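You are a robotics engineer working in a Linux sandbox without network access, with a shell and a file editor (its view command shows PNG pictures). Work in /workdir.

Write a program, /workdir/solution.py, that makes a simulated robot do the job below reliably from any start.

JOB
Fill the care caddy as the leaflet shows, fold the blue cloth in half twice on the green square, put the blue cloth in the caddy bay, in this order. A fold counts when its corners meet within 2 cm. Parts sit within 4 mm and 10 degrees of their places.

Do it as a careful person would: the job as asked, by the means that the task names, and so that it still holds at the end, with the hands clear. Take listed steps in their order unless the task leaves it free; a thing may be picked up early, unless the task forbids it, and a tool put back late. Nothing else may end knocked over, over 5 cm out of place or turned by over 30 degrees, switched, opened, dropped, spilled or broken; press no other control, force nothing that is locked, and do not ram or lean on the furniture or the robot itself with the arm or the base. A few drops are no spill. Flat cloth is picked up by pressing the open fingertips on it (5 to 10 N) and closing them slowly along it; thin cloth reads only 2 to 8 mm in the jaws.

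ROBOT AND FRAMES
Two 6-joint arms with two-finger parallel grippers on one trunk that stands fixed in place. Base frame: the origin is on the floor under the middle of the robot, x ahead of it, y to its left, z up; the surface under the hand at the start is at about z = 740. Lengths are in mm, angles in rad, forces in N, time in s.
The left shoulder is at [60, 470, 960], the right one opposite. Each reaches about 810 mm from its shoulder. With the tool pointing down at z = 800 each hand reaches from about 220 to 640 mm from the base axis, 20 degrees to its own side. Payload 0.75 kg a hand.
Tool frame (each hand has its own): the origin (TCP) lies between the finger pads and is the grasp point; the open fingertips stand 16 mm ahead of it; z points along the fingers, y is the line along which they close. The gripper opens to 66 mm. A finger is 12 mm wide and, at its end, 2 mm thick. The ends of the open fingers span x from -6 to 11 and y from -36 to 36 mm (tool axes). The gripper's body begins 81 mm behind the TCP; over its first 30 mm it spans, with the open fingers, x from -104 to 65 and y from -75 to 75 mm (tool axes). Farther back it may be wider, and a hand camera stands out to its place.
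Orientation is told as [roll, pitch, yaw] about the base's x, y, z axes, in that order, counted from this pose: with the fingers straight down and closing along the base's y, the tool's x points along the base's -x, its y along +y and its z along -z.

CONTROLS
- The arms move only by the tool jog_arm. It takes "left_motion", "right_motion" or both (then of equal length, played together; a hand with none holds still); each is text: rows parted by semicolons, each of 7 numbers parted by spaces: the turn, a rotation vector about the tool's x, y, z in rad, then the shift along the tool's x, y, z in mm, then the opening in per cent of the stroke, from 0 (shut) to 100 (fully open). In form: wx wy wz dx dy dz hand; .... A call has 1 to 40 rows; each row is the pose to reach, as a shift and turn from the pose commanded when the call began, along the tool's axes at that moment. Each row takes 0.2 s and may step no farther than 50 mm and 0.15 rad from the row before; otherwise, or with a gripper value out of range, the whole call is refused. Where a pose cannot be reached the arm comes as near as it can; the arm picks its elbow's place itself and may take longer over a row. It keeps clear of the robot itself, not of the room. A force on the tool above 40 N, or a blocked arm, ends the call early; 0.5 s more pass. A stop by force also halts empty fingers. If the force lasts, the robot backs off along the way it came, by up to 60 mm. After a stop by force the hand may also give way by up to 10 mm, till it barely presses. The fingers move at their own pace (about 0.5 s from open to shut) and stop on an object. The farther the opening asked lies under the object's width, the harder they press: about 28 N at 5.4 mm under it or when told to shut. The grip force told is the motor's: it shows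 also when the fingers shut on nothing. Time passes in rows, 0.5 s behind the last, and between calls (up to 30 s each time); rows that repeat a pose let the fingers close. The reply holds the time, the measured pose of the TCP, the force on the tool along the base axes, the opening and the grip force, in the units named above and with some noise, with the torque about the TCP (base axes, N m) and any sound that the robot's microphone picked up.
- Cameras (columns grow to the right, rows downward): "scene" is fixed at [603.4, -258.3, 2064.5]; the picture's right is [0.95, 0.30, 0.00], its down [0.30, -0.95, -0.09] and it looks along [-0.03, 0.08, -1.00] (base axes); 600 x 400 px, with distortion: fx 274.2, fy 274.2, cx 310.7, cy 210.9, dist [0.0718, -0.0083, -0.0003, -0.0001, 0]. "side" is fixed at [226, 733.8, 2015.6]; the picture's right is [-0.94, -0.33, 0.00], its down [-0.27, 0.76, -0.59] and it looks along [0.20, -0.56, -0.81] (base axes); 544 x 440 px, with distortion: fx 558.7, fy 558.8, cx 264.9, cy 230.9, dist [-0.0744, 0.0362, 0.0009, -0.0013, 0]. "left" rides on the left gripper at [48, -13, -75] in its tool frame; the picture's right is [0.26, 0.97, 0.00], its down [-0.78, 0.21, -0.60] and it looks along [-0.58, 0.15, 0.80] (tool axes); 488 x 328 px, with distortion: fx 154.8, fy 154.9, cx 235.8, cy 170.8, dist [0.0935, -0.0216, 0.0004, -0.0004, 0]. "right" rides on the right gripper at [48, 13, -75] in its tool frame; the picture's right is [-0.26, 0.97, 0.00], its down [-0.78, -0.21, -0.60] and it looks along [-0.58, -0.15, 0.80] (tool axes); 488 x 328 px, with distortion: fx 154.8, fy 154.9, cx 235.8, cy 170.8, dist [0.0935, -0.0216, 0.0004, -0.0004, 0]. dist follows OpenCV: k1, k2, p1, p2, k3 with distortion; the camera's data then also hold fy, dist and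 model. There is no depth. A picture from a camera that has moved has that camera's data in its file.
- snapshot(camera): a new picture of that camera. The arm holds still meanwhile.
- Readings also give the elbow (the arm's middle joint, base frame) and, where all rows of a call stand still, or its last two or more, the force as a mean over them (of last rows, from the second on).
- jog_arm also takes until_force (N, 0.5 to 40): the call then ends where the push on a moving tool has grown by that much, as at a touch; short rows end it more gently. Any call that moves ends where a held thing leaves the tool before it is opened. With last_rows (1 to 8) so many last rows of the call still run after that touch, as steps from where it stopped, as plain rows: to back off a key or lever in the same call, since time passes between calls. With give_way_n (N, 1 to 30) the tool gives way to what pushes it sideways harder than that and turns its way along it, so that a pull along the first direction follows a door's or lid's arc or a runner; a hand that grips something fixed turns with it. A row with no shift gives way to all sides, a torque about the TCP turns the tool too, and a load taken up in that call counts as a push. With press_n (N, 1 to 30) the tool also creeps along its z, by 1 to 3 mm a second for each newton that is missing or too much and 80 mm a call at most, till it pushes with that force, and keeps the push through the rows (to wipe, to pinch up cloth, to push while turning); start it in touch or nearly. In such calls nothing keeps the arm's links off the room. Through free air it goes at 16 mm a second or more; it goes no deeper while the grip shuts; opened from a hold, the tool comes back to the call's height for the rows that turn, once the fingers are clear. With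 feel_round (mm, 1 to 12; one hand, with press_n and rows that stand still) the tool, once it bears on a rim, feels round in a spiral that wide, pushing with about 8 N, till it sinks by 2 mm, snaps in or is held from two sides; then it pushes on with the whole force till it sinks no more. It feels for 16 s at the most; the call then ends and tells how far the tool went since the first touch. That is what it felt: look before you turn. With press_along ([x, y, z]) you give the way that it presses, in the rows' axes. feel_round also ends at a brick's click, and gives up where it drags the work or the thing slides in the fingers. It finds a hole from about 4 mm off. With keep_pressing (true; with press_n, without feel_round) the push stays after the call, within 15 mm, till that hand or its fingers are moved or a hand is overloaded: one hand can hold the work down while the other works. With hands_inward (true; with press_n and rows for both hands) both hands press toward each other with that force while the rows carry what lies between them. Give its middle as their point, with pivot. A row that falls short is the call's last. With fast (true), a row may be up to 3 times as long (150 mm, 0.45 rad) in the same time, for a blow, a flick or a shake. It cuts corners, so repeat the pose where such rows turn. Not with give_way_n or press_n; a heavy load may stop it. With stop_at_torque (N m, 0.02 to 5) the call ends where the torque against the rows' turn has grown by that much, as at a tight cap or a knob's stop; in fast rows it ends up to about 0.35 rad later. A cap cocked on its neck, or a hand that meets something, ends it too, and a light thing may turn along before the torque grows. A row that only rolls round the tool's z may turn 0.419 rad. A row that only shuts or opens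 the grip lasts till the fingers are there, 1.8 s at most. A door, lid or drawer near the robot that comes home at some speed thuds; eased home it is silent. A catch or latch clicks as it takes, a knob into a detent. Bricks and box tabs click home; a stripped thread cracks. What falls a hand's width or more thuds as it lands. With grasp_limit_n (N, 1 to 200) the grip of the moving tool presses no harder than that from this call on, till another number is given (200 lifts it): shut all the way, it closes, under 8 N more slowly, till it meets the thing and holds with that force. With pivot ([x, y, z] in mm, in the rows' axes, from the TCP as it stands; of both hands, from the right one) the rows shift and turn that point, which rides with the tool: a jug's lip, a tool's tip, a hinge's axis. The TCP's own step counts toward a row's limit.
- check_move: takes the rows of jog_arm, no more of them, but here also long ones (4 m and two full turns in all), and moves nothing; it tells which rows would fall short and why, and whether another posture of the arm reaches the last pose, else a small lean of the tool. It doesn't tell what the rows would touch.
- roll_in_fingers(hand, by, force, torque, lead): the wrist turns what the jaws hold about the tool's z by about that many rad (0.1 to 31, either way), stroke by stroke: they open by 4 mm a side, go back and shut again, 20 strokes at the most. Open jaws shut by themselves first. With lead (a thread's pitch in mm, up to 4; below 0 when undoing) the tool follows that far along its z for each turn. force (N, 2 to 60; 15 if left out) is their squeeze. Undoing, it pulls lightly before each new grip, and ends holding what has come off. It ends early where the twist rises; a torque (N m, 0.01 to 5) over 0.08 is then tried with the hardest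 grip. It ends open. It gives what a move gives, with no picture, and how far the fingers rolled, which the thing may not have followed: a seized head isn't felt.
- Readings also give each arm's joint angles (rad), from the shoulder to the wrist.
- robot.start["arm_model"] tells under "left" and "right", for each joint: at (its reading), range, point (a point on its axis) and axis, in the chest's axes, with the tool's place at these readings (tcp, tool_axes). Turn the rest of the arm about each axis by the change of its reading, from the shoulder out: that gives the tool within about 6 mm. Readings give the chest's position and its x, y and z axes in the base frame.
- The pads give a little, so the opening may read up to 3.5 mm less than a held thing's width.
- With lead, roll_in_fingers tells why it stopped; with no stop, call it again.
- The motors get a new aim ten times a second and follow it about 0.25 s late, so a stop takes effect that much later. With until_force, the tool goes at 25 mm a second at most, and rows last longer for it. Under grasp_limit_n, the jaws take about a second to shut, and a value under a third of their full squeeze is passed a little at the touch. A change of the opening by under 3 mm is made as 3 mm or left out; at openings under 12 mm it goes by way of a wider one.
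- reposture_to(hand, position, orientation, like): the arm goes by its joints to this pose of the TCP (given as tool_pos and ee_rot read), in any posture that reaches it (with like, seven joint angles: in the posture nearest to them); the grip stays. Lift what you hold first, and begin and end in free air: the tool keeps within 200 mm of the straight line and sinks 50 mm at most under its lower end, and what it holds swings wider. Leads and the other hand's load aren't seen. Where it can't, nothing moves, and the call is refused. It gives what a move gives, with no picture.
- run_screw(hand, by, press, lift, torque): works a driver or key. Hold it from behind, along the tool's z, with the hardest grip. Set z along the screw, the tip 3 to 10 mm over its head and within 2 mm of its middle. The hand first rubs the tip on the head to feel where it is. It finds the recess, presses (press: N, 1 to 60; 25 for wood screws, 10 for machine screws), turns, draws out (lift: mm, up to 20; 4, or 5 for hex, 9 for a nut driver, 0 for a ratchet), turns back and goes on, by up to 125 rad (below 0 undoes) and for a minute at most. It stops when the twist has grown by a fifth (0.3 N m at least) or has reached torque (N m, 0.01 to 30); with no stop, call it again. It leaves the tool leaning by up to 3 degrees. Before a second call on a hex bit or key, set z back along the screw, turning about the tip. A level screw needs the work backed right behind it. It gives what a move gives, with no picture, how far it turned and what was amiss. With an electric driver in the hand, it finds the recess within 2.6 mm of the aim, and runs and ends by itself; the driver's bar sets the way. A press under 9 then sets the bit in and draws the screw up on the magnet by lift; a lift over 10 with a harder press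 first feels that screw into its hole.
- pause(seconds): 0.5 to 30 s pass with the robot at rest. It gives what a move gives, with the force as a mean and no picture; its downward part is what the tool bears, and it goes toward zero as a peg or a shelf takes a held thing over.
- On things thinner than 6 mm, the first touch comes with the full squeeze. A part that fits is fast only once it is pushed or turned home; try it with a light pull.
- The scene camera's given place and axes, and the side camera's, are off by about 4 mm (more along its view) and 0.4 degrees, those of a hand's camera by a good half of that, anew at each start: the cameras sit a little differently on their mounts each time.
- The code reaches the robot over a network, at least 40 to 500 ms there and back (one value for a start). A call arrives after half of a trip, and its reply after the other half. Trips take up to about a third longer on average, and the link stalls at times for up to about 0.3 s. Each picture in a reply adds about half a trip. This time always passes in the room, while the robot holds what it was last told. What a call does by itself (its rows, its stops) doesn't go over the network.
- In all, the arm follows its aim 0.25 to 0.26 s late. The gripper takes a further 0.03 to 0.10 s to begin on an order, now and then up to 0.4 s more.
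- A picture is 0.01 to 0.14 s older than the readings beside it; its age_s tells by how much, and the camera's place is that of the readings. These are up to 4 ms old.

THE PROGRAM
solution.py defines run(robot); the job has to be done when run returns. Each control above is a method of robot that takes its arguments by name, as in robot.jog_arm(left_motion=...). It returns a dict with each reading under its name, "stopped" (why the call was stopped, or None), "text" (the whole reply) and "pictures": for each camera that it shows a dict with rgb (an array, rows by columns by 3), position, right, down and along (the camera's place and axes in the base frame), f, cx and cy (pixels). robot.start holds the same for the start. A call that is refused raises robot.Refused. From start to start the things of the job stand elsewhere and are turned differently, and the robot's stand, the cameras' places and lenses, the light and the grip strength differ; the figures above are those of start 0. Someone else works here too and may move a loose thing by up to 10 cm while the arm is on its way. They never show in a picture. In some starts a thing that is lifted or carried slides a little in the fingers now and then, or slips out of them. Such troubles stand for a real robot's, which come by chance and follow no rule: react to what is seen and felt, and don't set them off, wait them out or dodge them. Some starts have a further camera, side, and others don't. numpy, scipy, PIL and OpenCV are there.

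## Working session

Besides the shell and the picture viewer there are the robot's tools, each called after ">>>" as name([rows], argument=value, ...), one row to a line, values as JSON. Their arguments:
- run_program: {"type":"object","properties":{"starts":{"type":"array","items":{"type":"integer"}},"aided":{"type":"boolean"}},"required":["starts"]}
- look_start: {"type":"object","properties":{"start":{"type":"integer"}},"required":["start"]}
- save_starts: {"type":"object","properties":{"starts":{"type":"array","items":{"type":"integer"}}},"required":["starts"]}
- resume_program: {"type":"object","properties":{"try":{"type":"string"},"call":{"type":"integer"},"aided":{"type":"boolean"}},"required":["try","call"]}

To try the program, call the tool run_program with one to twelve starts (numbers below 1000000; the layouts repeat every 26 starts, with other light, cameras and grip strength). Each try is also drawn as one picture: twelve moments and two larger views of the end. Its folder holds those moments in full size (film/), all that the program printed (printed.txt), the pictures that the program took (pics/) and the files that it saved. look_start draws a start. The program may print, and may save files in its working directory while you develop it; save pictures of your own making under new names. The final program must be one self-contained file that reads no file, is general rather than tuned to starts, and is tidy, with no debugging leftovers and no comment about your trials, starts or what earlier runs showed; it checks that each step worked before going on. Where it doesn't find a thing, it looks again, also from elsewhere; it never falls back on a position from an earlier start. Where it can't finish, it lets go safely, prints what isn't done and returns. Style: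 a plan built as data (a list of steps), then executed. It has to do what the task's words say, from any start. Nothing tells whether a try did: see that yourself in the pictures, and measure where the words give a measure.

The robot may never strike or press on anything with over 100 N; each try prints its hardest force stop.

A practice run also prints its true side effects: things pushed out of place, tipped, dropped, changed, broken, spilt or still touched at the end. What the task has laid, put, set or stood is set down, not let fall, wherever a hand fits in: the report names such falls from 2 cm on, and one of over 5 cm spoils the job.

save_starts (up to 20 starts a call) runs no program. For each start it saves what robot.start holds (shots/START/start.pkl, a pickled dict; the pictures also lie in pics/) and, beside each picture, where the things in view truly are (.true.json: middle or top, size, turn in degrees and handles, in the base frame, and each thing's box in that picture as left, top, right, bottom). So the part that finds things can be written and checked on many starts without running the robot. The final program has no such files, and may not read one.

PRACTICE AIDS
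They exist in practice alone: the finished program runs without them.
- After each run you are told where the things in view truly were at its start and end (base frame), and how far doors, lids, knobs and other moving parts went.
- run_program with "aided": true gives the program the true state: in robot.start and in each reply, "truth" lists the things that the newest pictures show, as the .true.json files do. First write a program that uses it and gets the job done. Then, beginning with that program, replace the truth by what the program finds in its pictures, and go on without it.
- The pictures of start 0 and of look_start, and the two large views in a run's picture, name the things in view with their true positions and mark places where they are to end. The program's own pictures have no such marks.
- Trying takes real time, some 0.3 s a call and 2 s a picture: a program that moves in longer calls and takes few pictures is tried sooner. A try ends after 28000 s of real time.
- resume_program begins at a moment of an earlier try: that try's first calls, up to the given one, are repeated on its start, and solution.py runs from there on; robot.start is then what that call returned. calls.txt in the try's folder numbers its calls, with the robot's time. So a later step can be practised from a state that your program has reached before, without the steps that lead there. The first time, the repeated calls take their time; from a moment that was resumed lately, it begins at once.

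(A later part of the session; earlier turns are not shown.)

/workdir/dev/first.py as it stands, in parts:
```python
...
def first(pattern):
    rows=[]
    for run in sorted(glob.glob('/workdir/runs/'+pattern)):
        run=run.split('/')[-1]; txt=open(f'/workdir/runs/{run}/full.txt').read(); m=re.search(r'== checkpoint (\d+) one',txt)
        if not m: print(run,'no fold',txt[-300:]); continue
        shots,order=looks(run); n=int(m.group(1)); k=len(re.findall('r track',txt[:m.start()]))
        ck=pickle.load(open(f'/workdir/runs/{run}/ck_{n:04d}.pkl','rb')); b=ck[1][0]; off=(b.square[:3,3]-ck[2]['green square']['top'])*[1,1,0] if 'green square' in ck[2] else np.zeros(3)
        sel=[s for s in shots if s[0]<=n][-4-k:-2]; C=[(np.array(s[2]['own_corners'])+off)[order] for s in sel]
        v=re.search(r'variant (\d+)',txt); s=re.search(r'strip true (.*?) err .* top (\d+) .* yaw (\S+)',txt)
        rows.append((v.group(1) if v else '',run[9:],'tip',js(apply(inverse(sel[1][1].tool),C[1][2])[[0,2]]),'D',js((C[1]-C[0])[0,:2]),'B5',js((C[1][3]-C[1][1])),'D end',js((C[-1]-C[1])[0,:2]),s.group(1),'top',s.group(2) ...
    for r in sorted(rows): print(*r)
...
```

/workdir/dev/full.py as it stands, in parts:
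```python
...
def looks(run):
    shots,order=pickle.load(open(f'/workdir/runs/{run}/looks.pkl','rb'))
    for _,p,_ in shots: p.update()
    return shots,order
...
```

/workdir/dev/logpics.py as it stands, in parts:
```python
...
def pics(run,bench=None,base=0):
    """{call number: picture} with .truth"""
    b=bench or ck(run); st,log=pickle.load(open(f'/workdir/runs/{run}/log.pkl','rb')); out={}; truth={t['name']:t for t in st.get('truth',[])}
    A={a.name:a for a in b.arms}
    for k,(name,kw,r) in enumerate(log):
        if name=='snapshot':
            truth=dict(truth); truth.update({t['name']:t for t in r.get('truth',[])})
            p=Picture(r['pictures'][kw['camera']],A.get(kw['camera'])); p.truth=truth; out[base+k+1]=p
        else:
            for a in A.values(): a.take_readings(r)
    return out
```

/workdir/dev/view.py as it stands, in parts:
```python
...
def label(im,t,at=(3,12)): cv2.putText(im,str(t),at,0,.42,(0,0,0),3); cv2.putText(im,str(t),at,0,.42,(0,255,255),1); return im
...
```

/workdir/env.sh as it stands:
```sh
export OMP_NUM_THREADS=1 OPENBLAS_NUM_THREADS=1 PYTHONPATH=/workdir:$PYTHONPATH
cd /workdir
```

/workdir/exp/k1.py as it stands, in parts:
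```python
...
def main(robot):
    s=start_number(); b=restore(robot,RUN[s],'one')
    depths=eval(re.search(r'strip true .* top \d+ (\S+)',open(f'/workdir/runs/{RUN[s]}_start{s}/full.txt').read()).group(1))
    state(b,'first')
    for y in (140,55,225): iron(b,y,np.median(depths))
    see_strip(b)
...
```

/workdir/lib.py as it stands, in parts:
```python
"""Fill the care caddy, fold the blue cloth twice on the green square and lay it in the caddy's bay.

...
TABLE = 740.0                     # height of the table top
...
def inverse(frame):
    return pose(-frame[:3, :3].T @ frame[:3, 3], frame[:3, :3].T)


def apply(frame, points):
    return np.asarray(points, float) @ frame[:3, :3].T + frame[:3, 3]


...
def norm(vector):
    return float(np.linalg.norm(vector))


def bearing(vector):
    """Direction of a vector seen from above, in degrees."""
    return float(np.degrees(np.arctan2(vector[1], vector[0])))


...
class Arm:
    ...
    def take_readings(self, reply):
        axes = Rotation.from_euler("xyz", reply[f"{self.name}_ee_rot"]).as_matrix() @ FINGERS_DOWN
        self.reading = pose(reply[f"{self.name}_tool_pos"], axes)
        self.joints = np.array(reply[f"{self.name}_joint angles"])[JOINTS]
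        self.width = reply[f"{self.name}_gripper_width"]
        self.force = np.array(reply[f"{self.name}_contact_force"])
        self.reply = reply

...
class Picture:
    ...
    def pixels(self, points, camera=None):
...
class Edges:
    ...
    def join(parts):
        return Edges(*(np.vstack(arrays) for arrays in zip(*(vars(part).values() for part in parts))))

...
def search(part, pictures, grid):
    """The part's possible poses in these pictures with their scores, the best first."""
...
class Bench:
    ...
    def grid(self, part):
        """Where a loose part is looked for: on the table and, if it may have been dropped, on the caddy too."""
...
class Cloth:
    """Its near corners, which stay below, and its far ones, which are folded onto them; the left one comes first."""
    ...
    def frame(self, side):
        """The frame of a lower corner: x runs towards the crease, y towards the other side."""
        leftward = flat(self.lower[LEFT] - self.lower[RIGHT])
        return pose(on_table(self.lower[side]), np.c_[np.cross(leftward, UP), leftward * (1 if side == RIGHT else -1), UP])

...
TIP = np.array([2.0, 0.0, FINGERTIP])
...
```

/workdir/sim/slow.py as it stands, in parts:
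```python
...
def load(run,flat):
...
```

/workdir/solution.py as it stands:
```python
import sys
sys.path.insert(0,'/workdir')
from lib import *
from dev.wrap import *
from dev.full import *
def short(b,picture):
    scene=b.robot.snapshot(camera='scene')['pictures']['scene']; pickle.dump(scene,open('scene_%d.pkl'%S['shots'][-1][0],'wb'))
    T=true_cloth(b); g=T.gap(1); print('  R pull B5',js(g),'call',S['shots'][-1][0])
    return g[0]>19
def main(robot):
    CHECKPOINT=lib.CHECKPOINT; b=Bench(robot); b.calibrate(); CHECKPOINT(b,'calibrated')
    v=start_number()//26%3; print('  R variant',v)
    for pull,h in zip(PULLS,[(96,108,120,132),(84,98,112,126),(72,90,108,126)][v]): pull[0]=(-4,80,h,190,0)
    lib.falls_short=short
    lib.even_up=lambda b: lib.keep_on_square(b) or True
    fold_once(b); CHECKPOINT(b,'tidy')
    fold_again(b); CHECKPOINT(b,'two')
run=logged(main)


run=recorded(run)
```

```bash
cd /workdir; . ./env.sh; cat > /tmp/d4.py <<'E'
from dev.full import *
import sys,re
rows=[]
for run in sorted(sum([glob.glob('/workdir/runs/'+p) for p in sys.argv[1:]],[])):
    run=run.split('/')[-1]
    txt=open(f'/workdir/runs/{run}/full.txt').read(); m=re.search(r'== checkpoint (\d+) one',txt)
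    if not m: continue
    v=re.search(r'variant (\d+)',txt).group(1)
    if run[:3]=='118' and v!='2': continue
    shots,order=looks(run); n=int(m.group(1)); k=len(re.findall('r track',txt[:m.start()]))
    ck=pickle.load(open(f'/workdir/runs/{run}/ck_{n:04d}.pkl','rb')); b=ck[1][0]; off=(b.square[:3,3]-ck[2]['green square']['top'])*[1,1,0]
    sel=[s for s in shots if s[0]<=n][-4-k:-3]; C=[(np.array(s[2]['own_corners'])+off)[order] for s in sel]
    F=Cloth(C[0][:2].copy(),C[0][2:].copy()).frame(LEFT); L=lambda p:apply(inverse(F),p)
    p=sel[1][1]; tip=apply(p.tool,TIP); T=Cloth(C[1][:2].copy(),C[1][2:].copy())
    grip=apply(inverse(p.tool),C[1][2])-TIP
    start,log=pickle.load(open(f'/workdir/runs/{run}/log.pkl','rb')); calls=log[sel[0][0]:sel[1][0]]
    arm=b.right; pr=[r for name,kw,r in calls if 'press_n' in kw]; arm.take_readings(pr[-1]); pin=L(apply(arm.tool,TIP))-L(C[0][2])
    dur=calls[-2][2]['clock']-calls[-3][2]['clock']
    rows.append((T.gap(1)@[1,0.0]+0*T.gap(1)[1],'%s V%s B5 %s | A0 %s B0 %s C0 %s top %d yaw %.0f | pinch %s w %.1f grip %s tip5 %s | D %s C %s dur %.1f'%(run.replace('start',''),v,js(T.gap(1)),js(L(C[0][2])[:2]),js(L(C[0][3])[:2]),js(L(C[0][1])[1]),sel[0][2]['top_z']-TABLE,bearing(F[:3,0]),js(pin[:2]),arm.width,js(grip),js(L(tip)),js(L(C[1][0])[:2]),js((L(C[1][1])-L(C[0][1]))[:2]),dur)))
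for _,r in sorted(rows): print(r)
E
python /tmp/d4.py '118_*' '119_*' '122_*'
```

```text
119_1171 V0 B5 [0,-4] | A0 [282,5] B0 [281,286] C0 280 top 3 yaw 7 | pinch [-26,15] w 1.8 grip [-6,2,-16] tip5 [119,96,154] | D [9,-10] C [2,-10] dur 6.3
122_1308 V2 B5 [0,1] | A0 [281,4] B0 [283,285] C0 282 top 3 yaw 0 | pinch [-21,15] w 2.0 grip [-4,0,-17] tip5 [119,96,151] | D [9,-6] C [2,-7] dur 6.4
122_1324 V2 B5 [1,4] | A0 [282,6] B0 [282,287] C0 281 top 3 yaw 2 | pinch [-23,17] w 2.1 grip [-4,2,-17] tip5 [118,96,152] | D [8,-6] C [4,-6] dur 6.4
119_1192 V0 B5 [2,-16] | A0 [284,6] B0 [282,287] C0 277 top 4 yaw 1 | pinch [-25,13] w 2.4 grip [-1,0,-17] tip5 [117,95,152] | D [9,-7] C [4,-5] dur 6.3
118_1168 V2 B5 [2,9] | A0 [281,3] B0 [283,285] C0 281 top 3 yaw 2 | pinch [-22,17] w 2.0 grip [3,3,-15] tip5 [119,93,153] | D [4,-7] C [3,-8] dur 6.5
119_1172 V0 B5 [3,-10] | A0 [278,6] B0 [282,287] C0 272 top 6 yaw 1 | pinch [-26,14] w 1.8 grip [-6,-3,-13] tip5 [121,100,152] | D [4,-3] C [2,-2] dur 6.4
118_1149 V2 B5 [3,1] | A0 [281,3] B0 [283,284] C0 281 top 3 yaw -1 | pinch [-25,13] w 2.0 grip [2,0,-17] tip5 [118,96,154] | D [5,-6] C [4,-8] dur 6.3
118_1151 V2 B5 [3,0] | A0 [284,6] B0 [282,287] C0 280 top 3 yaw 0 | pinch [-24,15] w 2.0 grip [8,1,-11] tip5 [119,95,152] | D [9,-7] C [3,-6] dur 6.3
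119_1188 V0 B5 [3,1] | A0 [283,7] B0 [279,288] C0 282 top 3 yaw 3 | pinch [-22,13] w 1.7 grip [-1,-2,-15] tip5 [119,96,152] | D [7,-7] C [1,-7] dur 6.7
119_1193 V0 B5 [4,-25] | A0 [278,2] B0 [281,282] C0 279 top 4 yaw 3 | pinch [-24,16] w 1.7 grip [1,1,-17] tip5 [115,93,152] | D [4,-4] C [2,-7] dur 6.3
119_1185 V0 B5 [4,-19] | A0 [282,6] B0 [279,288] C0 281 top 3 yaw 7 | pinch [-22,12] w 1.7 grip [-1,-1,-14] tip5 [120,94,153] | D [9,-7] C [4,-8] dur 6.2
119_1176 V0 B5 [4,6] | A0 [282,5] B0 [283,284] C0 281 top 3 yaw 3 | pinch [-19,13] w 2.0 grip [5,0,-19] tip5 [122,91,154] | D [7,-9] C [4,-11] dur 6.2
119_1184 V0 B5 [5,-4] | A0 [279,3] B0 [282,283] C0 279 top 4 yaw 2 | pinch [-19,15] w 2.2 grip [10,2,-9] tip5 [119,95,152] | D [9,-10] C [4,-10] dur 6.2
122_1307 V2 B5 [5,-6] | A0 [283,4] B0 [283,286] C0 280 top 3 yaw 0 | pinch [-25,15] w 1.9 grip [-4,1,-16] tip5 [118,97,152] | D [9,-7] C [4,-6] dur 6.4
119_1170 V0 B5 [7,10] | A0 [280,3] B0 [282,284] C0 281 top 3 yaw 5 | pinch [-23,17] w 1.9 grip [10,-1,-13] tip5 [114,99,152] | D [2,-5] C [-1,-6] dur 6.2
122_1272 V0 B5 [9,6] | A0 [282,5] B0 [283,286] C0 282 top 3 yaw 2 | pinch [-23,17] w 1.8 grip [-1,1,-18] tip5 [118,96,153] | D [4,-6] C [3,-7] dur 6.4
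122_1279 V1 B5 [10,-8] | A0 [281,4] B0 [282,285] C0 281 top 3 yaw -1 | pinch [-23,10] w 1.8 grip [10,-3,-9] tip5 [116,95,153] | D [9,-6] C [0,-6] dur 6.4
119_1180 V0 B5 [12,-1] | A0 [281,5] B0 [281,286] C0 281 top 3 yaw 4 | pinch [-25,16] w 1.8 grip [8,-1,-19] tip5 [117,97,153] | D [5,-7] C [4,-8] dur 6.3
118_1152 V2 B5 [12,-7] | A0 [282,4] B0 [283,285] C0 281 top 3 yaw -1 | pinch [-24,14] w 2.0 grip [10,0,-10] tip5 [118,94,153] | D [7,-6] C [4,-7] dur 6.2
122_1298 V1 B5 [13,-4] | A0 [281,4] B0 [283,285] C0 282 top 3 yaw 1 | pinch [-25,17] w 2.0 grip [-5,2,-18] tip5 [119,94,151] | D [4,-8] C [4,-10] dur 6.2
122_1281 V1 B5 [13,-5] | A0 [283,5] B0 [283,286] C0 281 top 3 yaw 1 | pinch [-23,17] w 1.9 grip [7,1,-10] tip5 [119,97,152] | D [8,-9] C [3,-9] dur 6.7
122_1253 V0 B5 [15,-5] | A0 [281,3] B0 [283,284] C0 281 top 3 yaw 1 | pinch [-24,13] w 2.0 grip [11,0,-20] tip5 [119,94,152] | D [3,-7] C [4,-8] dur 6.3
122_1282 V1 B5 [21,-8] | A0 [282,5] B0 [282,286] C0 281 top 3 yaw 0 | pinch [-26,13] w 1.9 grip [3,-1,-18] tip5 [118,94,152] | D [2,-7] C [2,-8] dur 6.3
122_1305 V2 B5 [28,-13] | A0 [281,3] B0 [283,284] C0 281 top 3 yaw -1 | pinch [-23,12] w 1.8 grip [3,-1,-17] tip5 [118,94,153] | D [4,-11] C [1,-12] dur 6.2
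122_1256 V0 B5 [31,-17] | A0 [281,4] B0 [283,286] C0 282 top 3 yaw 0 | pinch [-19,15] w 2.3 grip [10,1,-8] tip5 [120,94,150] | D [9,-8] C [6,-9] dur 6.5
119_1189 V0 B5 [34,-20] | A0 [280,3] B0 [282,283] C0 279 top 4 yaw -2 | pinch [-27,17] w 1.8 grip [8,2,-11] tip5 [116,96,151] | D [6,-6] C [3,-5] dur 6.1
122_1255 V0 B5 [35,-21] | A0 [281,4] B0 [282,286] C0 281 top 3 yaw -1 | pinch [-23,14] w 1.6 grip [10,0,-11] tip5 [115,97,150] | D [9,-7] C [3,-7] dur 6.4
119_1191 V0 B5 [36,-21] | A0 [279,3] B0 [283,284] C0 281 top 3 yaw 0 | pinch [-21,15] w 1.8 grip [12,0,-10] tip5 [119,97,152] | D [5,-5] C [5,-5] dur 6.4
```

```bash
cd /workdir; . ./env.sh; cat > /tmp/d5.py <<'E'
from dev.full import *
import sys,re
for run in sorted(sum([glob.glob('/workdir/runs/'+p) for p in sys.argv[1:]],[])):
    run=run.split('/')[-1]
    try:
        txt=open(f'/workdir/runs/{run}/full.txt').read(); m=re.search(r'== checkpoint (\d+) one',txt)
        shots,order=looks(run); n=int(m.group(1))
        ck=pickle.load(open(f'/workdir/runs/{run}/ck_{n:04d}.pkl','rb')); b=ck[1][0]; off=(b.square[:3,3]-ck[2]['green square']['top'])*[1,1,0]
    except Exception as e: continue
    sel=[s for s in shots if s[0]<=n and s[1].width<6 and s[2]]
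    print(run.replace('start',''),*['%s@%d'%(js((apply(inverse(p.tool),(np.array(t['own_corners'])+off)[order][2])-TIP)[[0,2]]),apply(p.tool,TIP)[2]-TABLE) for _,p,t in sel],re.search(r'strip true A \S+ (B \S+)',txt).group(1))
E
python /tmp/d5.py '11[0-7]_*' '122_*' | cut -c1-140 | awk 'NR%2==1 || /^122/'
```

```text
110_469 [33,337]@301 [-148,314]@301 [-160,340]@307 [-96,323]@304 [-168,341]@306 [-105,324]@303 [-197,351]@310 [-136,332]@305 [4,-16]@164 [5,
110_475 [-299,341]@298 [-239,330]@300 [-217,352]@309 [-158,330]@302 [-202,343]@303 [-133,329]@303 [9,-12]@161 [9,-12]@81 [10,-11]@42 [10,-12
110_486 [-228,332]@300 [-167,321]@300 [-79,357]@308 [-131,328]@303 [14,-10]@161 [13,-11]@81 [13,-11]@43 [12,-10]@14 [122,229]@228 B [21,-13]
110_495 [-202,328]@301 [-146,314]@300 [-179,344]@308 [-115,325]@304 [10,-16]@163 [9,-16]@83 [10,-15]@42 [9,3]@12 B [-10,-9]
110_501 [-298,343]@300 [-239,330]@301 [-208,350]@308 [-146,333]@304 [-200,343]@304 [-138,328]@302 [5,-16]@163 [5,-15]@81 [5,-16]@43 [5,-15]@
110_512 [-230,337]@301 [-173,323]@301 [-72,356]@309 [-125,327]@304 [15,-14]@160 [14,-15]@83 [14,-14]@42 [14,-13]@15 [129,233]@229 B [-12,-13
111_551 [3,-14]@162 [1,-15]@81 [2,-15]@41 [1,-15]@13 [115,234]@228 B [-3,-12]
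111_554 [-200,349]@308 [-137,331]@304 [7,-10]@160 [8,-9]@80 [7,-10]@41 [8,-10]@14 [61,218]@227 B [3,-8]
111_577 [-115,351]@301 [-36,347]@301 [-95,340]@300 [-22,340]@303 [-88,359]@308 [-33,340]@304 [-4,-15]@148 [-5,-16]@79 [-5,-16]@43 [-4,-15]@1
111_580 [-301,346]@301 [-86,343]@300 [-199,346]@307 [-133,330]@304 [12,-12]@148 [11,-11]@79 [11,-10]@42 [11,-11]@14 [64,218]@228 B [21,-5]
111_603 [-109,351]@301 [-31,345]@300 [-90,339]@299 [-16,336]@301 [-97,359]@306 [-38,342]@304 [-87,351]@304 [-29,338]@303 [9,-19]@153 [10,-19
111_606 [-301,347]@301 [-88,343]@300 [-199,348]@308 [-136,331]@305 [12,-12]@151 [13,-12]@79 [13,-11]@43 [13,-11]@14 [66,219]@229 B [0,0]
112_629 [-108,352]@301 [-31,346]@301 [-90,340]@299 [-18,339]@302 [-5,-14]@152 [-6,-15]@82 [-7,-14]@42 [-8,-14]@13 [123,231]@228 B [-18,-2]
112_632 [-297,347]@301 [-90,343]@300 [-200,347]@308 [-137,331]@304 [7,-19]@150 [8,-19]@81 [8,-19]@42 [8,-19]@15 [65,219]@228 B [0,7]
112_655 [-91,358]@307 [-35,340]@304 [4,-22]@149 [4,-22]@82 [4,-23]@43 [3,-22]@15 [123,235]@229 B [-2,5]
112_658 [-299,345]@300 [-90,343]@301 [-200,346]@307 [-139,328]@301 [-2,-17]@151 [-2,-17]@80 [-2,-16]@42 [-3,-17]@14 [69,205]@227 B [-23,7]
112_681 [-113,350]@300 [-32,348]@302 [-95,342]@301 [-22,338]@302 [-98,361]@310 [-43,342]@304 [2,-15]@136 [1,-16]@77 [1,-16]@44 [1,-15]@15 [1
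112_684 [-300,344]@299 [-90,342]@300 [-196,346]@307 [-133,330]@303 [11,-12]@134 [11,-12]@80 [11,-11]@44 [11,-11]@16 [65,219]@228 B [10,-7]
113_707 [-118,349]@300 [-38,346]@301 [-96,343]@301 [-26,339]@302 [-101,357]@306 [-43,341]@304 [3,-17]@148 [3,-18]@117 [3,-18]@47 [3,-19]@13 
113_710 [-302,346]@299 [-91,343]@301 [-204,348]@307 [-140,330]@303 [10,-9]@148 [11,-8]@118 [10,-9]@48 [11,-8]@15 [67,217]@227 B [0,3]
113_733 [-115,351]@301 [-35,348]@301 [-95,344]@302 [-20,337]@301 [-111,360]@307 [-55,342]@303 [-98,353]@304 [-42,337]@302 [0,-15]@147 [0,-17
113_736 [-297,346]@301 [-86,343]@300 [-198,348]@308 [-134,330]@303 [10,-9]@146 [11,-8]@121 [10,-8]@49 [12,-8]@15 [64,219]@228 B [5,-4]
113_759 [-115,352]@302 [-33,345]@300 [-95,340]@299 [-18,340]@303 [-101,362]@309 [-48,341]@304 [0,-15]@148 [-1,-15]@78 [-1,-15]@43 [-1,-14]@1
113_762 [-300,345]@299 [-90,343]@300 [-195,342]@304 [-131,327]@302 [6,-11]@148 [6,-11]@80 [7,-11]@43 [7,-11]@14 [66,217]@228 B [3,15]
114_785 [-116,351]@301 [-38,346]@301 [-98,341]@300 [-25,337]@301 [-100,359]@307 [-42,339]@303 [-1,-12]@151 [-1,-13]@118 [-2,-13]@48 [-1,-13]
114_788 [-298,347]@300 [-91,343]@300 [-198,347]@307 [-137,328]@303 [0,-18]@151 [1,-17]@118 [1,-17]@49 [0,-16]@15 [74,210]@228 B [-2,-2]
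114_811 [-117,351]@302 [-40,347]@302 [-97,343]@302 [-24,337]@301 [-98,357]@306 [-44,340]@303 [5,-13]@152 [4,-15]@118 [4,-15]@47 [5,-15]@14 [
114_814 [-300,344]@299 [-89,342]@300 [-196,345]@306 [-135,329]@303 [10,-12]@151 [9,-11]@118 [10,-11]@48 [10,-11]@14 [74,216]@227 B [23,-13]
114_837 [-108,351]@301 [-31,347]@301 [-92,344]@302 [-16,338]@302 [-97,357]@305 [-41,341]@303 [3,-19]@153 [3,-20]@118 [3,-20]@48 [4,-19]@13 [
114_840 [-301,346]@300 [-90,343]@300 [-202,348]@307 [-139,331]@304 [-199,343]@304 [-132,328]@302 [0,-18]@153 [0,-17]@118 [1,-16]@49 [0,-16]@
115_863 [-109,349]@299 [-33,348]@303 [-94,342]@302 [-17,339]@303 [-89,359]@307 [-35,341]@303 [-5,-15]@150 [-6,-15]@121 [-6,-16]@49 [-6,-15]@
115_866 [-301,346]@300 [-90,343]@300 [-203,346]@307 [-139,330]@304 [-196,342]@304 [-134,327]@302 [-3,-16]@151 [-4,-16]@119 [-3,-16]@49 [-2,-
115_889 [-113,350]@300 [-32,345]@300 [-92,344]@302 [-17,336]@301 [-88,358]@308 [-33,342]@305 [6,-9]@150 [6,-10]@120 [6,-11]@50 [7,-10]@14 [1
115_892 [-199,346]@306 [-135,329]@303 [-3,-15]@149 [-3,-15]@119 [-2,-15]@47 [-2,-16]@14 [95,215]@228 B [-3,13]
115_915 [-113,352]@301 [-32,348]@301 [-92,344]@301 [-18,339]@302 [-90,359]@307 [-35,342]@304 [1,-16]@154 [1,-17]@123 [1,-16]@51 [1,-16]@14 [
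115_918 [-298,345]@300 [-86,343]@300 [-198,346]@306 [-134,329]@303 [10,-11]@153 [11,-11]@122 [11,-11]@50 [12,-11]@14 [64,218]@228 B [6,0]
116_163 [-300,349]@304 [-240,334]@303 [-207,348]@307 [-142,333]@305 [-199,342]@303 [-135,328]@302 [8,-12]@150 [8,-11]@119 [8,-11]@48 [7,-11]
116_169 [-271,348]@303 [-215,334]@303 [-211,330]@307 [-146,314]@304 [11,-12]@152 [11,-11]@118 [13,-11]@49 [12,-11]@15 [57,210]@229 B [20,-12
116_951 [-111,346]@304 [-37,340]@304 [-58,354]@307 [-3,336]@303 [4,-22]@153 [4,-24]@118 [3,-24]@47 [3,-23]@14 [134,231]@229 B [3,-2]
116_956 [-203,283]@303 [-152,316]@300 [-248,283]@304 [-194,329]@303 [-246,323]@306 [-189,308]@303 [9,-16]@151 [10,-15]@119 [10,-16]@49 [10,-
116_958 [-296,343]@304 [-236,328]@302 [-261,332]@308 [-147,330]@303 [1,-19]@152 [0,-18]@119 [1,-18]@48 [0,-19]@13 [45,211]@229 B [4,-3]
117_1019 [-112,352]@301 [-32,345]@300 [-92,343]@301 [-19,337]@301 [-94,359]@308 [-36,342]@305 [4,-16]@153 [6,-18]@100 [5,-18]@45 [5,-18]@14 
117_1022 [-301,343]@298 [-87,342]@299 [-197,346]@307 [-135,328]@304 [-1,-17]@151 [0,-16]@102 [0,-16]@45 [-1,-15]@15 [77,218]@228 B [-16,-5]
117_1045 [-111,352]@301 [-33,346]@301 [-93,341]@300 [-19,339]@302 [-93,359]@308 [-35,341]@304 [0,-16]@125 [-1,-15]@57 [-1,-15]@13 [115,233]@
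117_1048 [-299,346]@298 [-91,342]@300 [-201,349]@308 [-142,331]@305 [-197,345]@307 [-132,327]@301 [0,-18]@123 [0,-17]@59 [0,-17]@15 [68,219]
117_1071 [-112,352]@302 [-31,345]@300 [-94,340]@299 [-20,339]@302 [-100,358]@307 [-47,341]@304 [-91,353]@305 [-33,336]@302 [8,-10]@152 [8,-1
117_1074 [-298,348]@301 [-88,342]@300 [-198,346]@307 [-133,329]@303 [-4,-16]@151 [-5,-16]@100 [-5,-16]@46 [-4,-15]@14 [65,211]@227 B [-12,4]
122_1253 [-112,350]@300 [-32,347]@301 [-90,345]@303 [-18,336]@300 [11,-20]@152 [12,-20]@99 [12,-20]@46 [11,-21]@14 [126,233]@227 B [14,-4]
122_1255 [-301,341]@300 [-238,331]@301 [-201,350]@309 [-141,331]@304 [10,-11]@150 [10,-11]@152 [10,-11]@152 [10,-11]@152 [10,-11]@101 [9,-11
122_1256 [-298,345]@299 [-87,343]@301 [-199,348]@307 [-137,330]@303 [10,-8]@149 [9,-9]@152 [10,-9]@151 [10,-9]@102 [10,-9]@46 [11,-8]@16 [54
122_1272 [-235,333]@300 [-175,321]@300 [-209,332]@308 [-146,314]@304 [-1,-18]@152 [1,-18]@101 [1,-18]@45 [2,-19]@14 [47,210]@227 B [9,5]
122_1279 [-114,351]@300 [-35,347]@301 [-94,342]@300 [-21,340]@303 [-100,361]@307 [-43,342]@304 [10,-9]@153 [9,-10]@99 [9,-11]@44 [10,-9]@14 
122_1281 [-300,343]@300 [-240,332]@301 [-217,350]@306 [-154,332]@302 [-194,343]@305 [-130,329]@303 [7,-10]@152 [7,-9]@99 [8,-9]@45 [7,-10]@1
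122_1282 [-298,346]@299 [-87,343]@301 [-197,346]@307 [-133,330]@303 [3,-18]@151 [3,-19]@152 [4,-18]@100 [3,-18]@46 [4,-17]@15 [71,219]@230 B
122_1298 [-232,331]@298 [-175,318]@299 [-207,332]@308 [-147,314]@303 [-5,-18]@150 [-3,-18]@101 [-4,-18]@47 [-4,-18]@15 [46,209]@228 B [9,-2]
122_1305 [-114,351]@301 [-33,348]@302 [-94,345]@303 [-21,336]@301 [3,-17]@152 [3,-18]@152 [3,-17]@152 [3,-18]@99 [3,-18]@46 [3,-18]@14 [104,
122_1307 [-300,341]@298 [-240,330]@300 [-215,349]@307 [-153,332]@303 [-200,342]@304 [-134,330]@304 [-4,-16]@151 [-5,-16]@101 [-5,-16]@45 [-5
122_1308 [-300,346]@300 [-89,342]@300 [-198,346]@307 [-137,329]@302 [-4,-17]@151 [-3,-16]@100 [-3,-16]@45 [-3,-15]@14 [65,218]@228 B [-2,-1]
122_1324 [-242,333]@300 [-180,322]@301 [-214,332]@308 [-149,315]@303 [-4,-17]@152 [-3,-17]@102 [-3,-18]@45 [-3,-18]@15 [64,212]@230 B [-1,1]
```

```bash
cd /workdir; . ./env.sh; cat > /tmp/d6.py <<'E'
from dev.full import *
import sys,re
ims=[]
for run in sorted(sum([glob.glob('/workdir/runs/'+p) for p in sys.argv[1:]],[])):
    run=run.split('/')[-1]
    txt=open(f'/workdir/runs/{run}/full.txt').read(); m=re.search(r'== checkpoint (\d+) one',txt)
    shots,order=looks(run); n=int(m.group(1)); k=len(re.findall('r track',txt[:m.start()]))
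    ck=pickle.load(open(f'/workdir/runs/{run}/ck_{n:04d}.pkl','rb')); b=ck[1][0]; off=(b.square[:3,3]-ck[2]['green square']['top'])*[1,1,0]
    _,p,t=[s for s in shots if s[0]<=n][-3-k]; C=(np.array(t['own_corners'])+off)[order]
    g=apply(inverse(p.tool),C[2])-TIP; c=p.pixels(apply(p.tool,TIP)).round().astype(int); a=p.pixels(C[2])
    im=cv2.resize(bgr(p)[c[1]-45:c[1]+35,c[0]-22:c[0]+22],None,fx=4,fy=4,interpolation=cv2.INTER_CUBIC); im=np.clip(im*1.5,0,255).astype(np.uint8)
    ims.append((g[0],label(im,'%s %d,%d'%(run[9:],g[0],g[2]))))
grid([i for _,i in sorted(ims,key=lambda q:q[0])],8,'/tmp/a.png')
E
python /tmp/d6.py '119_*' '122_*'
```

```text
(no output)
```

View /tmp/a.png

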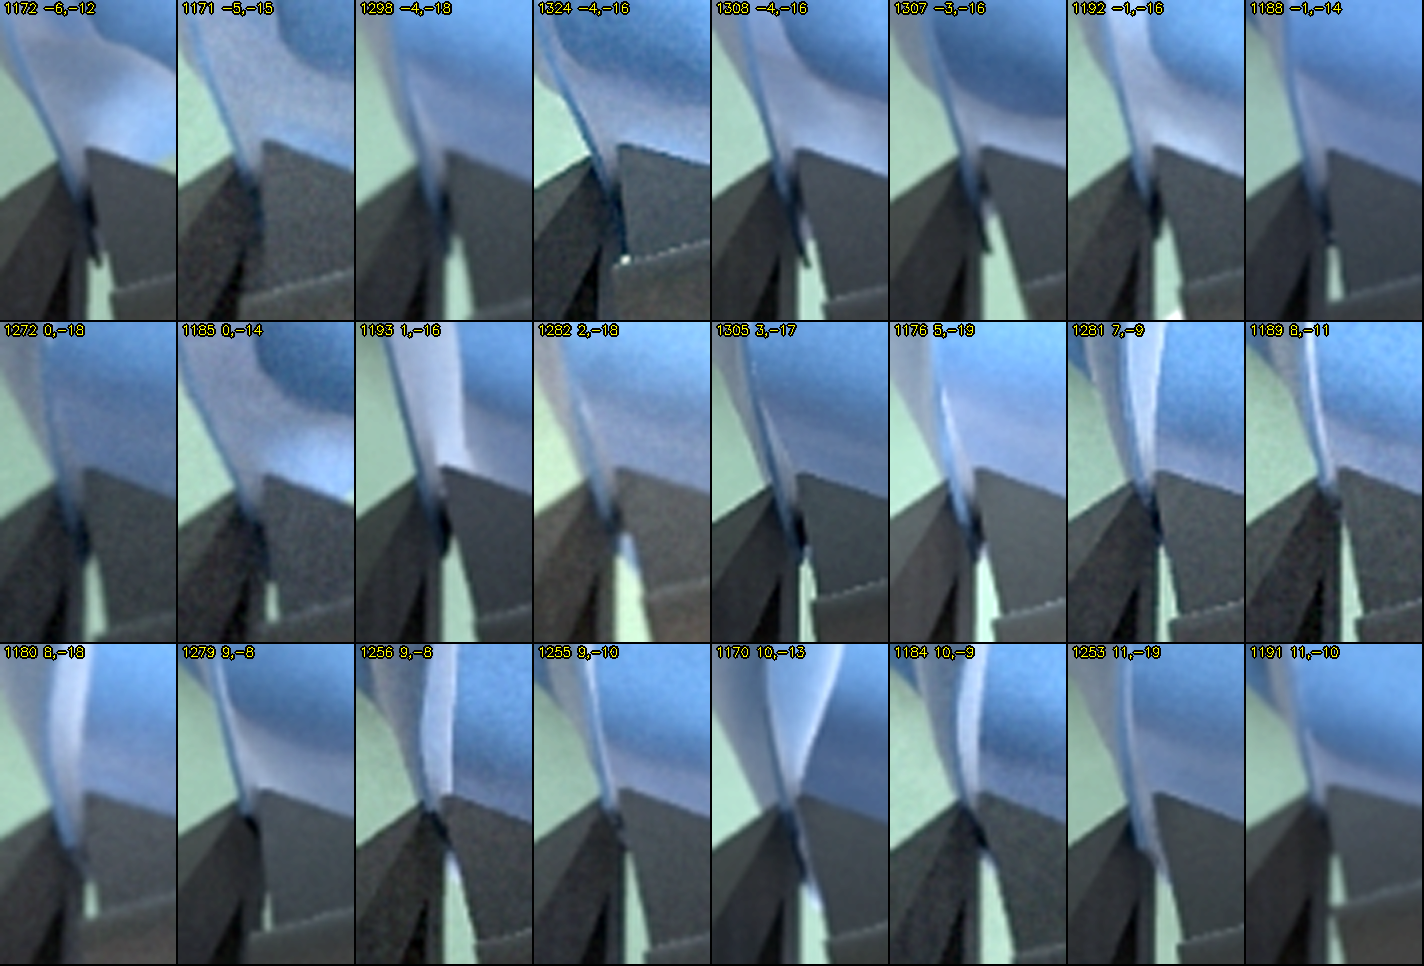

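```bash
cd /workdir; ls -t exp | tr '\n' ' '; grep -il "relay" exp/* | tr '\n' ' '; echo; ls -d runs/* | sed 's/runs\///; s/_start.*//' | uniq -c | awk '$2>=80{printf "%s:%s ",$2,$1}'; ls runs/110_start469
```

```text
c8.py k1.py c7.py c6.py c5.py c4.py c3.py c2.py c1.py all.py b5.py b4.py b3.py t2.py t1.py r2.py r1.py b2.py b1.py m1.py fast1.py two1.py hand4.py hand3.py hand2.py hand1.py bag1.py hang2.py hang1.py fold9.py fold8.py fold7.py fold6.py fold5.py fold4.py fold3.py fold2.py fold1.py fill1.py feel.py survey1.py cloth17.py cloth16.py cloth15.py cloth14.py cloth12.py cloth13.py cloth11.py cloth10.py cloth9.py cloth8.py cloth7.py cloth6.py cloth5.py cloth4.py cloth3.py cloth2.py cloth1.py model.py exp/b4.py exp/fold6.py 
080:1 081:1 082:1 083:1 084:1 085:1 086:1 087:1 088:1 089:1 090:1 091:1 092:1 093:1 094:12 095:12 096:12 097:1 098:1 099:1 100:12 101:12 102:12 103:12 104:12 105:12 106:12 107:12 108:12 109:12 110:12 111:12 112:12 113:12 114:12 115:12 116:12 117:12 118:12 119:12 120:1 121:1 122:12 calls.txt
ck_0039.pkl
ck_0106.pkl
film
film.png
full.txt
log.pkl
looks.pkl
order.pkl
pics
printed.txt
solution.py
```

```bash
cd /workdir; cat exp/b4.py; echo ----; cat exp/b5.py | head -30; echo ----; for r in $(grep -l "def relay" runs/*/solution.py | cut -d/ -f2); do echo "$r: $(grep -E 'R (strip|fix|relay)' runs/$r/full.txt | sed -E 's/ seen.* top/ t/; s/ \[[0-9,]+\] yaw.*//; s/ *R strip true//' | tr '\n' ' ' | cut -c1-230)"; done
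```

```text
from dev.lab2 import *
END=[(0,35,55,220,0),(0,22,22,222,10),(20,21,14,225,25)]
F={'N2':HEAD+[(-4,20,24,220,0),(122,119,169,210,0),(35,34,80,220,0)]+END,
   'N6':HEAD+[(-4,20,24,220,0),(122,119,169,210,0),(85,50,125,215,0),(40,32,98,220,0),(14,26,55,220,0),(14,20,22,222,10),(19,21,14,225,25)]}
def y45(W): return [(*w,45,0) for w in W[:-2]]+[(*W[-2],45,-10),(*W[-1],45,-25)]
RL={'Ra':y45([(45,60,70),(122,119,160),(35,34,80),(0,35,55),(0,22,22),(20,21,14)]),
    'Rb':y45([(45,60,70),(140,115,150),(85,50,122),(40,32,95),(14,26,55),(14,20,22),(19,21,14)]),
    'Rc':y45([(45,60,70),(120,100,125),(90,45,110),(45,28,85),(18,22,45),(18,18,20),(20,20,14)]),
    'Rd':y45([(40,45,60),(75,55,95),(35,28,80),(12,22,40),(17,18,18),(20,20,14)])}
def main(s):
    s.onto_square(); k=STARTS.index(s.start); n=list(F)[k%3>0]
    g=first_fold(s,'one '+n,'A',F[n],[]); s.ck('one'); peek_at(s,'A','one'); peek_at(s,'B','one')
    for j in range(4):
        if max(map(norm,g.values()))>130: break
        n=list(RL)[(k+j//2*(1+k//4))%4]; recentre(s); g=relay(s,'BA'[(j+k//6)%2],RL[n],n)
run=run_lab(main)
----
from dev.lab2 import *
def main(s):
    k=STARTS.index(s.start); s.onto_square()
    g=first_fold(s,'one','A',N2,[]); s.ck('one'); peek_at(s,'A','one'); peek_at(s,'B','one'); g=tidy2(s,g); s.ck('tidy')
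    if max(map(norm,g.values()))>35: return
    recentre(s); second_fold(s,'two','AD',W2,[]); s.ck('two')
    mid,inw=stack_pose(s); peek(s,at(s,'BC'),bearing(inw),'peek two'); above(s,'before')
    corner_drag(s,'drag P%d'%(k%3),*[(44,-16,5),(32,-14,6),(50,-14,7)][k%3],shift=(20,100,0)); s.ck('drag')
run=run_lab(main)
----
```

```bash
cd /workdir; for r in $(grep -l "'Rd':y45" runs/*/solution.py | cut -d/ -f2); do echo "$r:"; grep -hE '^ *R |^R[abcd]|one N| R[abcd]' runs/$r/full.txt | cut -c1-150 | head -6; done | head -90; cat dev/lab2.py | sed -n '/def relay/,/^def [a-z]*_/p' | head -30
```

```text
095_start1:
  R one N2 A [-2, 3] B [-22, 5] top 19 crease [136, 130, 128, 128, 128, 126, 126] drift [8, 11] 3
  R RaB w2.1 A [-5, 38] B [6, 9] top 31 crease [132, 136, 142, 138, 128, 124, 120] drift [6, 6] 4
  R RaA w2.4 A [10, 7] B [0, 10] top 20 crease [140, 140, 140, 136, 130, 126, 122] drift [5, 5] 4
  R RbB w2.4 A [9, 18] B [-15, 21] top 25 crease [138, 142, 142, 142, 132, 126, 122] drift [6, 4] 4
  R RbA w2.4 A [-8, 22] B [-17, 26] top 36 crease [130, 128, 134, 138, 134, 130, 124] drift [12, 8] 1
095_start18:
  R one N6 A [-4, 46] B [-1, 22] top 47 crease [82, 92, 104, 118, 134, 140, 136] drift [-1, 24] -4
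  R RaB w2.0 A [-15, 78] B [-12, 23] top 49 crease [80, 90, 102, 112, 124, 118, 118] drift [0, 22] -3
  R RaA w2.0 A [23, 9] B [-11, 43] top 38 crease [108, 134, 138, 132, 128, 122, 120] drift [-8, 22] 0
  R RcB w2.5 A [15, 75] B [-16, 46] top 46 crease [130, 124, 120, 116, 108, 102, 100] drift [8, -6] 3
  R RcA w1.8 A [19, 1] B [-39, 84] top 33 crease [142, 142, 138, 128, 118, 106, 100] drift [8, -10] 3
095_start24:
  R one N6 A [-22, 37] B [-35, 47] top 38 crease [126, 128, 128, 128, 132, 126, 122] drift [8, 22] -2
  R RbB w1.5 A [-11, 80] B [-17, 27] top 33 crease [124, 132, 138, 128, 128, 122, 120] drift [8, 22] -2
  R RbA w2.3 A [16, 27] B [-20, 50] top 43 crease [126, 132, 140, 142, 136, 128, 122] drift [6, 22] -2
  R RdB w2.1 A [-16, 43] B [7, 20] top 46 crease [126, 130, 134, 132, 130, 126, 124] drift [5, 22] -2
  R RdA w2.3 A [19, 13] B [-25, 36] top 23 crease [146, 148, 148, 142, 132, 126, 122] drift [4, 26] -1
095_start27:
  R one N2 A [-18, 15] B [-33, 15] top 25 crease [124, 124, 124, 128, 130, 124, 120] drift [2, 14] -3
  R RcA w2.0 A [-3, 27] B [-28, 49] top 39 crease [130, 126, 126, 128, 132, 128, 122] drift [2, 18] -3
  R RcB w2.5 A [-7, 55] B [-12, 30] top 31 crease [124, 130, 140, 142, 138, 130, 122] drift [6, 17] -2
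  R RaA w2.2 A [2, 18] B [-21, 47] top 40 crease [134, 128, 126, 126, 130, 130, 122] drift [-2, 20] 2
  R RaB w1.8 A [-6, 65] B [-17, 19] top 29 crease [124, 128, 130, 126, 126, 124, 120] drift [0, 19] 4
095_start31:
  R one N6 A [11, 46] B [36, 20] top 41 crease [140, 144, 142, 144, 152, 158, 158] drift [-6, 20] -2
  R RdA w2.0 A [18, 24] B [36, 18] top 39 crease [140, 142, 140, 142, 150, 156, 156] drift [-14, 21] 1
  R RdB w2.7 A [15, 28] B [28, 12] top 37 crease [140, 144, 142, 142, 146, 150, 146] drift [-14, 22] 1
  R RbA w1.9 A [12, 27] B [23, 30] top 37 crease [134, 136, 134, 136, 140, 142, 144] drift [-18, 26] 3
  R RbB w2.6 A [11, 29] B [9, 35] top 38 crease [0, 138, 138, 138, 136, 134, 114] drift [0, 2] 1
095_start33:
  R one N6 A [16, 7] B [-22, 46] top 35 crease [142, 144, 144, 146, 140, 134, 126] drift [2, 8] -3
  R RaA w2.0 A [3, 11] B [-24, 43] top 33 crease [136, 138, 142, 142, 136, 130, 124] drift [4, 10] -4
  R RaB w1.4 A [3, 13] B [22, -12] top 28 crease [136, 140, 142, 144, 138, 134, 128] drift [6, 10] -2
  R RdA w2.0 A [11, 3] B [-11, 20] top 21 crease [136, 140, 142, 142, 138, 134, 128] drift [5, 12] -2
  R RdB w2.0 A [9, 8] B [8, 2] top 20 crease [136, 140, 140, 144, 144, 140, 138] drift [4, 13] -2
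095_start34:
  R one N2 A [4, 39] B [23, 27] top 48 crease [122, 126, 126, 136, 146, 152, 154] drift [-5, 20] -3
  R RbA w3.1 A [-21, 48] B [22, 29] top 45 crease [122, 126, 124, 130, 144, 152, 152] drift [-4, 19] -4
  R RbB w1.9 A [-18, 75] B [4, 18] top 37 crease [122, 126, 122, 138, 144, 142, 136] drift [0, 20] -1
  R RaA w2.6 A [23, 20] B [3, 19] top 42 crease [122, 126, 122, 130, 136, 140, 138] drift [-2, 20] -2
  R RaB w2.4 A [20, 23] B [8, -4] top 46 crease [0, 124, 124, 122, 124, 130, 88] drift [15, 42] 6
095_start44:
  R one N6 A [1, 16] B [-32, 44] top 35 crease [140, 140, 142, 138, 130, 124, 120] drift [2, 19] -1
  R RcA w2.2 A [6, 36] B [-33, 42] top 31 crease [136, 138, 140, 138, 128, 122, 120] drift [3, 18] -2
  R RcB w1.8 A [-2, 45] B [13, 12] top 35 crease [132, 138, 140, 144, 138, 132, 122] drift [0, 15] -3
  R RbA w2.8 A [-11, 52] B [16, 25] top 48 crease [100, 110, 120, 132, 140, 138, 130] drift [10, 20] -8
  R RbB w2.8 A [18, 40] B [-26, 12] top 41 crease [0, 100, 104, 108, 114, 104, 84] drift [48, 6] -0
095_start5:
  R one N6 A [16, 53] B [29, 19] top 40 crease [138, 142, 150, 156, 160, 160, 156] drift [-6, 22] -1
  R RbB w4.8 A [14, 64] B [22, 22] top 35 crease [108, 140, 148, 154, 154, 150, 138] drift [0, 10] -2
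  R RbA w1.7 A [58, 29] B [20, 43] top 43 crease [140, 142, 138, 150, 154, 150, 144] drift [-15, 10] 7
  R RcB w2.7 A [54, 32] B [29, 29] top 42 crease [130, 144, 142, 156, 160, 156, 150] drift [-18, -7] 7
  R RcA w5.2 A [-1, 58] B [22, 52] top 44 crease [122, 122, 120, 118, 130, 142, 144] drift [-19, 14] 13
095_start50:
  R one N6 A [-7, 39] B [-2, 21] top 37 crease [122, 124, 134, 142, 144, 138, 132] drift [2, 23] -3
  R RdA w2.5 A [20, 13] B [-2, 19] top 26 crease [140, 140, 140, 142, 144, 138, 134] drift [-10, 24] 2
  R RdB w1.9 A [20, 13] B [13, -5] top 18 crease [138, 140, 140, 142, 144, 138, 134] drift [-12, 28] 3
  R RcA w2.2 A [10, 8] B [1, 7] top 24 crease [132, 134, 134, 138, 140, 134, 132] drift [-8, 25] 2
  R RcB w1.6 A [3, 25] B [6, 16] top 26 crease [132, 134, 134, 138, 136, 132, 130] drift [-7, 26] 3
095_start7:
  R one N6 A [14, 20] B [-19, 32] top 31 crease [142, 144, 146, 146, 140, 136, 130] drift [4, 10] -2
  R RcB w1.9 A [10, 17] B [22, -13] top 20 crease [138, 144, 142, 144, 146, 144, 148] drift [4, 10] -1
  R RcA w2.4 A [20, 20] B [12, 16] top 34 crease [134, 136, 136, 138, 144, 142, 140] drift [1, 10] 1
  R RdB w3.4 A [20, 21] B [5, 18] top 26 crease [136, 138, 138, 140, 142, 138, 132] drift [-4, 18] -1
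  R RdA w2.2 A [8, 14] B [5, 16] top 25 crease [132, 136, 134, 138, 142, 136, 132] drift [-5, 15] -1
095_start8:
  R one N2 A [14, 7] B [1, 3] top 18 crease [142, 146, 146, 146, 144, 142, 138] drift [3, 7] -3
  R RdB w2.1 A [12, 17] B [8, 8] top 23 crease [140, 144, 144, 144, 146, 140, 136] drift [1, 5] -3
  R RdA w2.5 A [4, -17] B [8, 6] top 30 crease [120, 126, 132, 138, 138, 136, 132] drift [-2, -18] -3
  R RaB w3.1 A [15, -1] B [13, -4] top 19 crease [138, 136, 136, 136, 136, 134, 134] drift [-16, 10] -5
  R RaA w3.3 A [26, 11] B [13, -3] top 27 crease [140, 144, 150, 150, 146, 140, 136] drift [-20, 0] -5
def relay(s,n,W,tag,speed=140):
    target={'A':'D','B':'C'}[n]; e=pairs(s)[n]
    if not hold(s,n,corner_frame(s,target),45,W,tilt=2 if min(e)<-15 else .7): s.let_go(40); print('  R   empty'); return report1(s,tag+n)
    w=s.R.width; s.now('held'); move(s,corner_frame(s,target),W,speed); drop(s); peek_at(s,n,tag); return report1(s,tag+n+' w%.1f'%w)
def recentre(s):
    o,x,y=s.frame1(s.known()); d=(s.centre-140*level(0)-o)*[1,1,0]
    if d[0]>22 or abs(d[1])>50: s.slide(o+80*x,o+80*level(0)+d,bearing(y),-bearing(x)); s.now('slid'); s.o0=s.frame1(s.known())[0]; print('  R   slid',pairs(s))
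END=[(0,35,55,220,0),(0,22,22,222,10),(20,21,14,225,25)]
N2=HEAD+[(-4,20,24,220,0),(122,119,169,210,0),(35,34,80,220,0)]+END
W2=[[210,60,90,145],[130,110,100,165],[50,100,80,195],[35,50,60,215],[22,22,22,225,15]]
def mend(s,n,tag,lean=25):
    target={'A':'D','B':'C'}[n]; fr=corner_frame(s,target); g=pairs(s); e=g[n]; t=e+24; end=(21,21,14,45,-lean); other=g['B' if n=='A' else 'A']
    if e[0]>16: k,W='lift',[(t[0]-8,t[1],45,45,0),(8,30,60,45,0),(4,18,22,45,-10),end]
    elif e[1]>8 or e[0]>6: k,W='pull',[((t[0]+21)/2,(t[1]+12)/2,24,45,0),(21-6*(e[0]>6),10,16,45,-10),end]
    elif e[0]<min(other[0]-14,-22): k,W='big',[(50,30,62,45,0),(30,22,36,45,-10),end]
    else: k,W='push',[(25,24,20,45,-10),(48,24,20,45,-15),end]
    if not hold(s,n,fr,45,W,tilt=2 if min(e)<-15 else .7): s.let_go(40); print('  R   empty'); return report1(s,tag+n)
    w=s.R.width; move(s,fr,W,110); drop(s); peek_at(s,n,tag); return report1(s,'%s%s %s w%.1f'%(tag,n,k,w))
def tidy2(s,g,tries=3,limit=13):
    for k in range(tries):
        n=max(g,key=lambda n:norm(g[n])*(1.3 if n=='B' else 1)*(norm(g[n])>limit))
        if not limit<norm(g[n])<100: break
        g=mend(s,n,'fix')
    return g
def folded_corner(s):
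```

```bash
cd /workdir; . ./env.sh; cat > /tmp/d7.py <<'E'
from dev.full import *
import sys,re,collections
res=collections.defaultdict(list)
for run in sorted(sum([glob.glob('/workdir/runs/'+p) for p in sys.argv[1:]],[])):
    run=run.split('/')[-1]
    try:
        txt=open(f'/workdir/runs/{run}/full.txt').read(); m=re.search(r'== checkpoint (\d+) one',txt)
        shots,order=pickle.load(open(f'/workdir/runs/{run}/looks.pkl','rb')); n=int(m.group(1))
        ck=pickle.load(open(f'/workdir/runs/{run}/ck_{n:04d}.pkl','rb')); b=ck[1][0]; off=(b.square[:3,3]-ck[2]['green square']['top'])*[1,1,0]
    except Exception as e: continue
    for _,p,t in shots:
        if p.width<6 and t and apply(p.tool,TIP)[2]<TABLE+200:
            g=apply(inverse(p.tool),(np.array(t['own_corners'])+off)[order][2])-TIP
            if norm(g)<45:
                v=re.search(r'variant (\d+)',txt); res[run[:3]+' V'+(v.group(1) if v else '')].append('%d,%d'%(g[0],g[2])); break
for k,v in res.items(): print(k,' '.join(sorted(v,key=lambda s:int(s.split(',')[0]))))
E
python /tmp/d7.py '10[0-9]_*' '11[0-5]_*'; for r in 100 104 105 106 107 108 109 110 111; do f=$(ls runs/${r}_*/solution.py | head -1); echo $r $(grep -hoE "aside ?= ?[-0-9.(]+.{0,30}" $f | tr '\n' ';') $(grep -hoE "FIRST_FOLD = Stroke\(135, \([-0-9, ]+\), [0-9]" $f); done
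```

```text
100 V -5,-13 0,-11 0,-9 3,-9 3,-10 4,-7 6,-11 6,-10 9,-11 10,-12 10,-11 11,-13
102 V0 -12,-13 0,-7 2,-9 3,-6
102 V1 -7,-15 -2,-11 0,-12 0,-10 2,-7 3,-11
103 V3 -9,-15 -6,-10 1,-10 1,-8 4,-8 7,-11
103 V2 -7,-10 -1,-12 0,-18 1,-9 2,-9 5,-13
104 V -5,-14 -5,-20 -1,-8 0,-7 1,-9 3,-11 7,-8 9,-12
105 V1 -10,-14 -9,-14 -6,-15 -3,-14 2,-10 3,-23
105 V0 -8,-16 -4,-12 -1,-20 0,-9 0,-10 2,-19
107 V1 0,-14 4,-20 5,-18 7,-11 9,-12
107 V0 -5,-15 -4,-14 3,-7 4,-19 5,-7 9,-12
108 V1 2,-14 2,-16 5,-20 7,-21 9,-12 11,-10
108 V0 -5,-15 -3,-15 -2,-15 0,-16 3,-13 4,-10
109 V1 -4,-17 3,-17 4,-20 4,-15 5,-8 11,-12
109 V0 -4,-15 -1,-17 -1,-19 2,-14 3,-9 11,-10
110 V0 1,-17 4,-15 6,-14 6,-17 9,-11 14,-9
110 V1 2,-16 4,-15 6,-14 9,-16 11,-16 14,-14
111 V0 -1,-16 0,-14 3,-13 7,-10
111 V1 -4,-15 0,-20 3,-11 11,-11
111 V2 6,-20 6,-18 8,-19 12,-11
112 V0 -10,-16 -5,-13 6,-19 8,-20
112 V1 -7,-16 -3,-15 -1,-16 4,-22
112 V2 -2,-14 1,-14 10,-10 10,-11
113 V0 -9,-17 -1,-13 3,-17 9,-8
113 V1 -5,-19 0,-15 8,-19 10,-8
113 V2 0,-14 5,-18 5,-11 5,-13
114 V0 -5,-13 -2,-16 -1,-12 0,-17
114 V1 5,-13 9,-12 9,-12 9,-22
114 V2 -4,-16 0,-17 2,-18 8,-12
115 V0 -5,-14 -3,-16 6,-8 7,-10
115 V1 -3,-16 -3,-15 5,-19 6,-9
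115 V2 1,-15 8,-19 9,-10 10,-10
100
104
105
106
107
108
109
110
111
```

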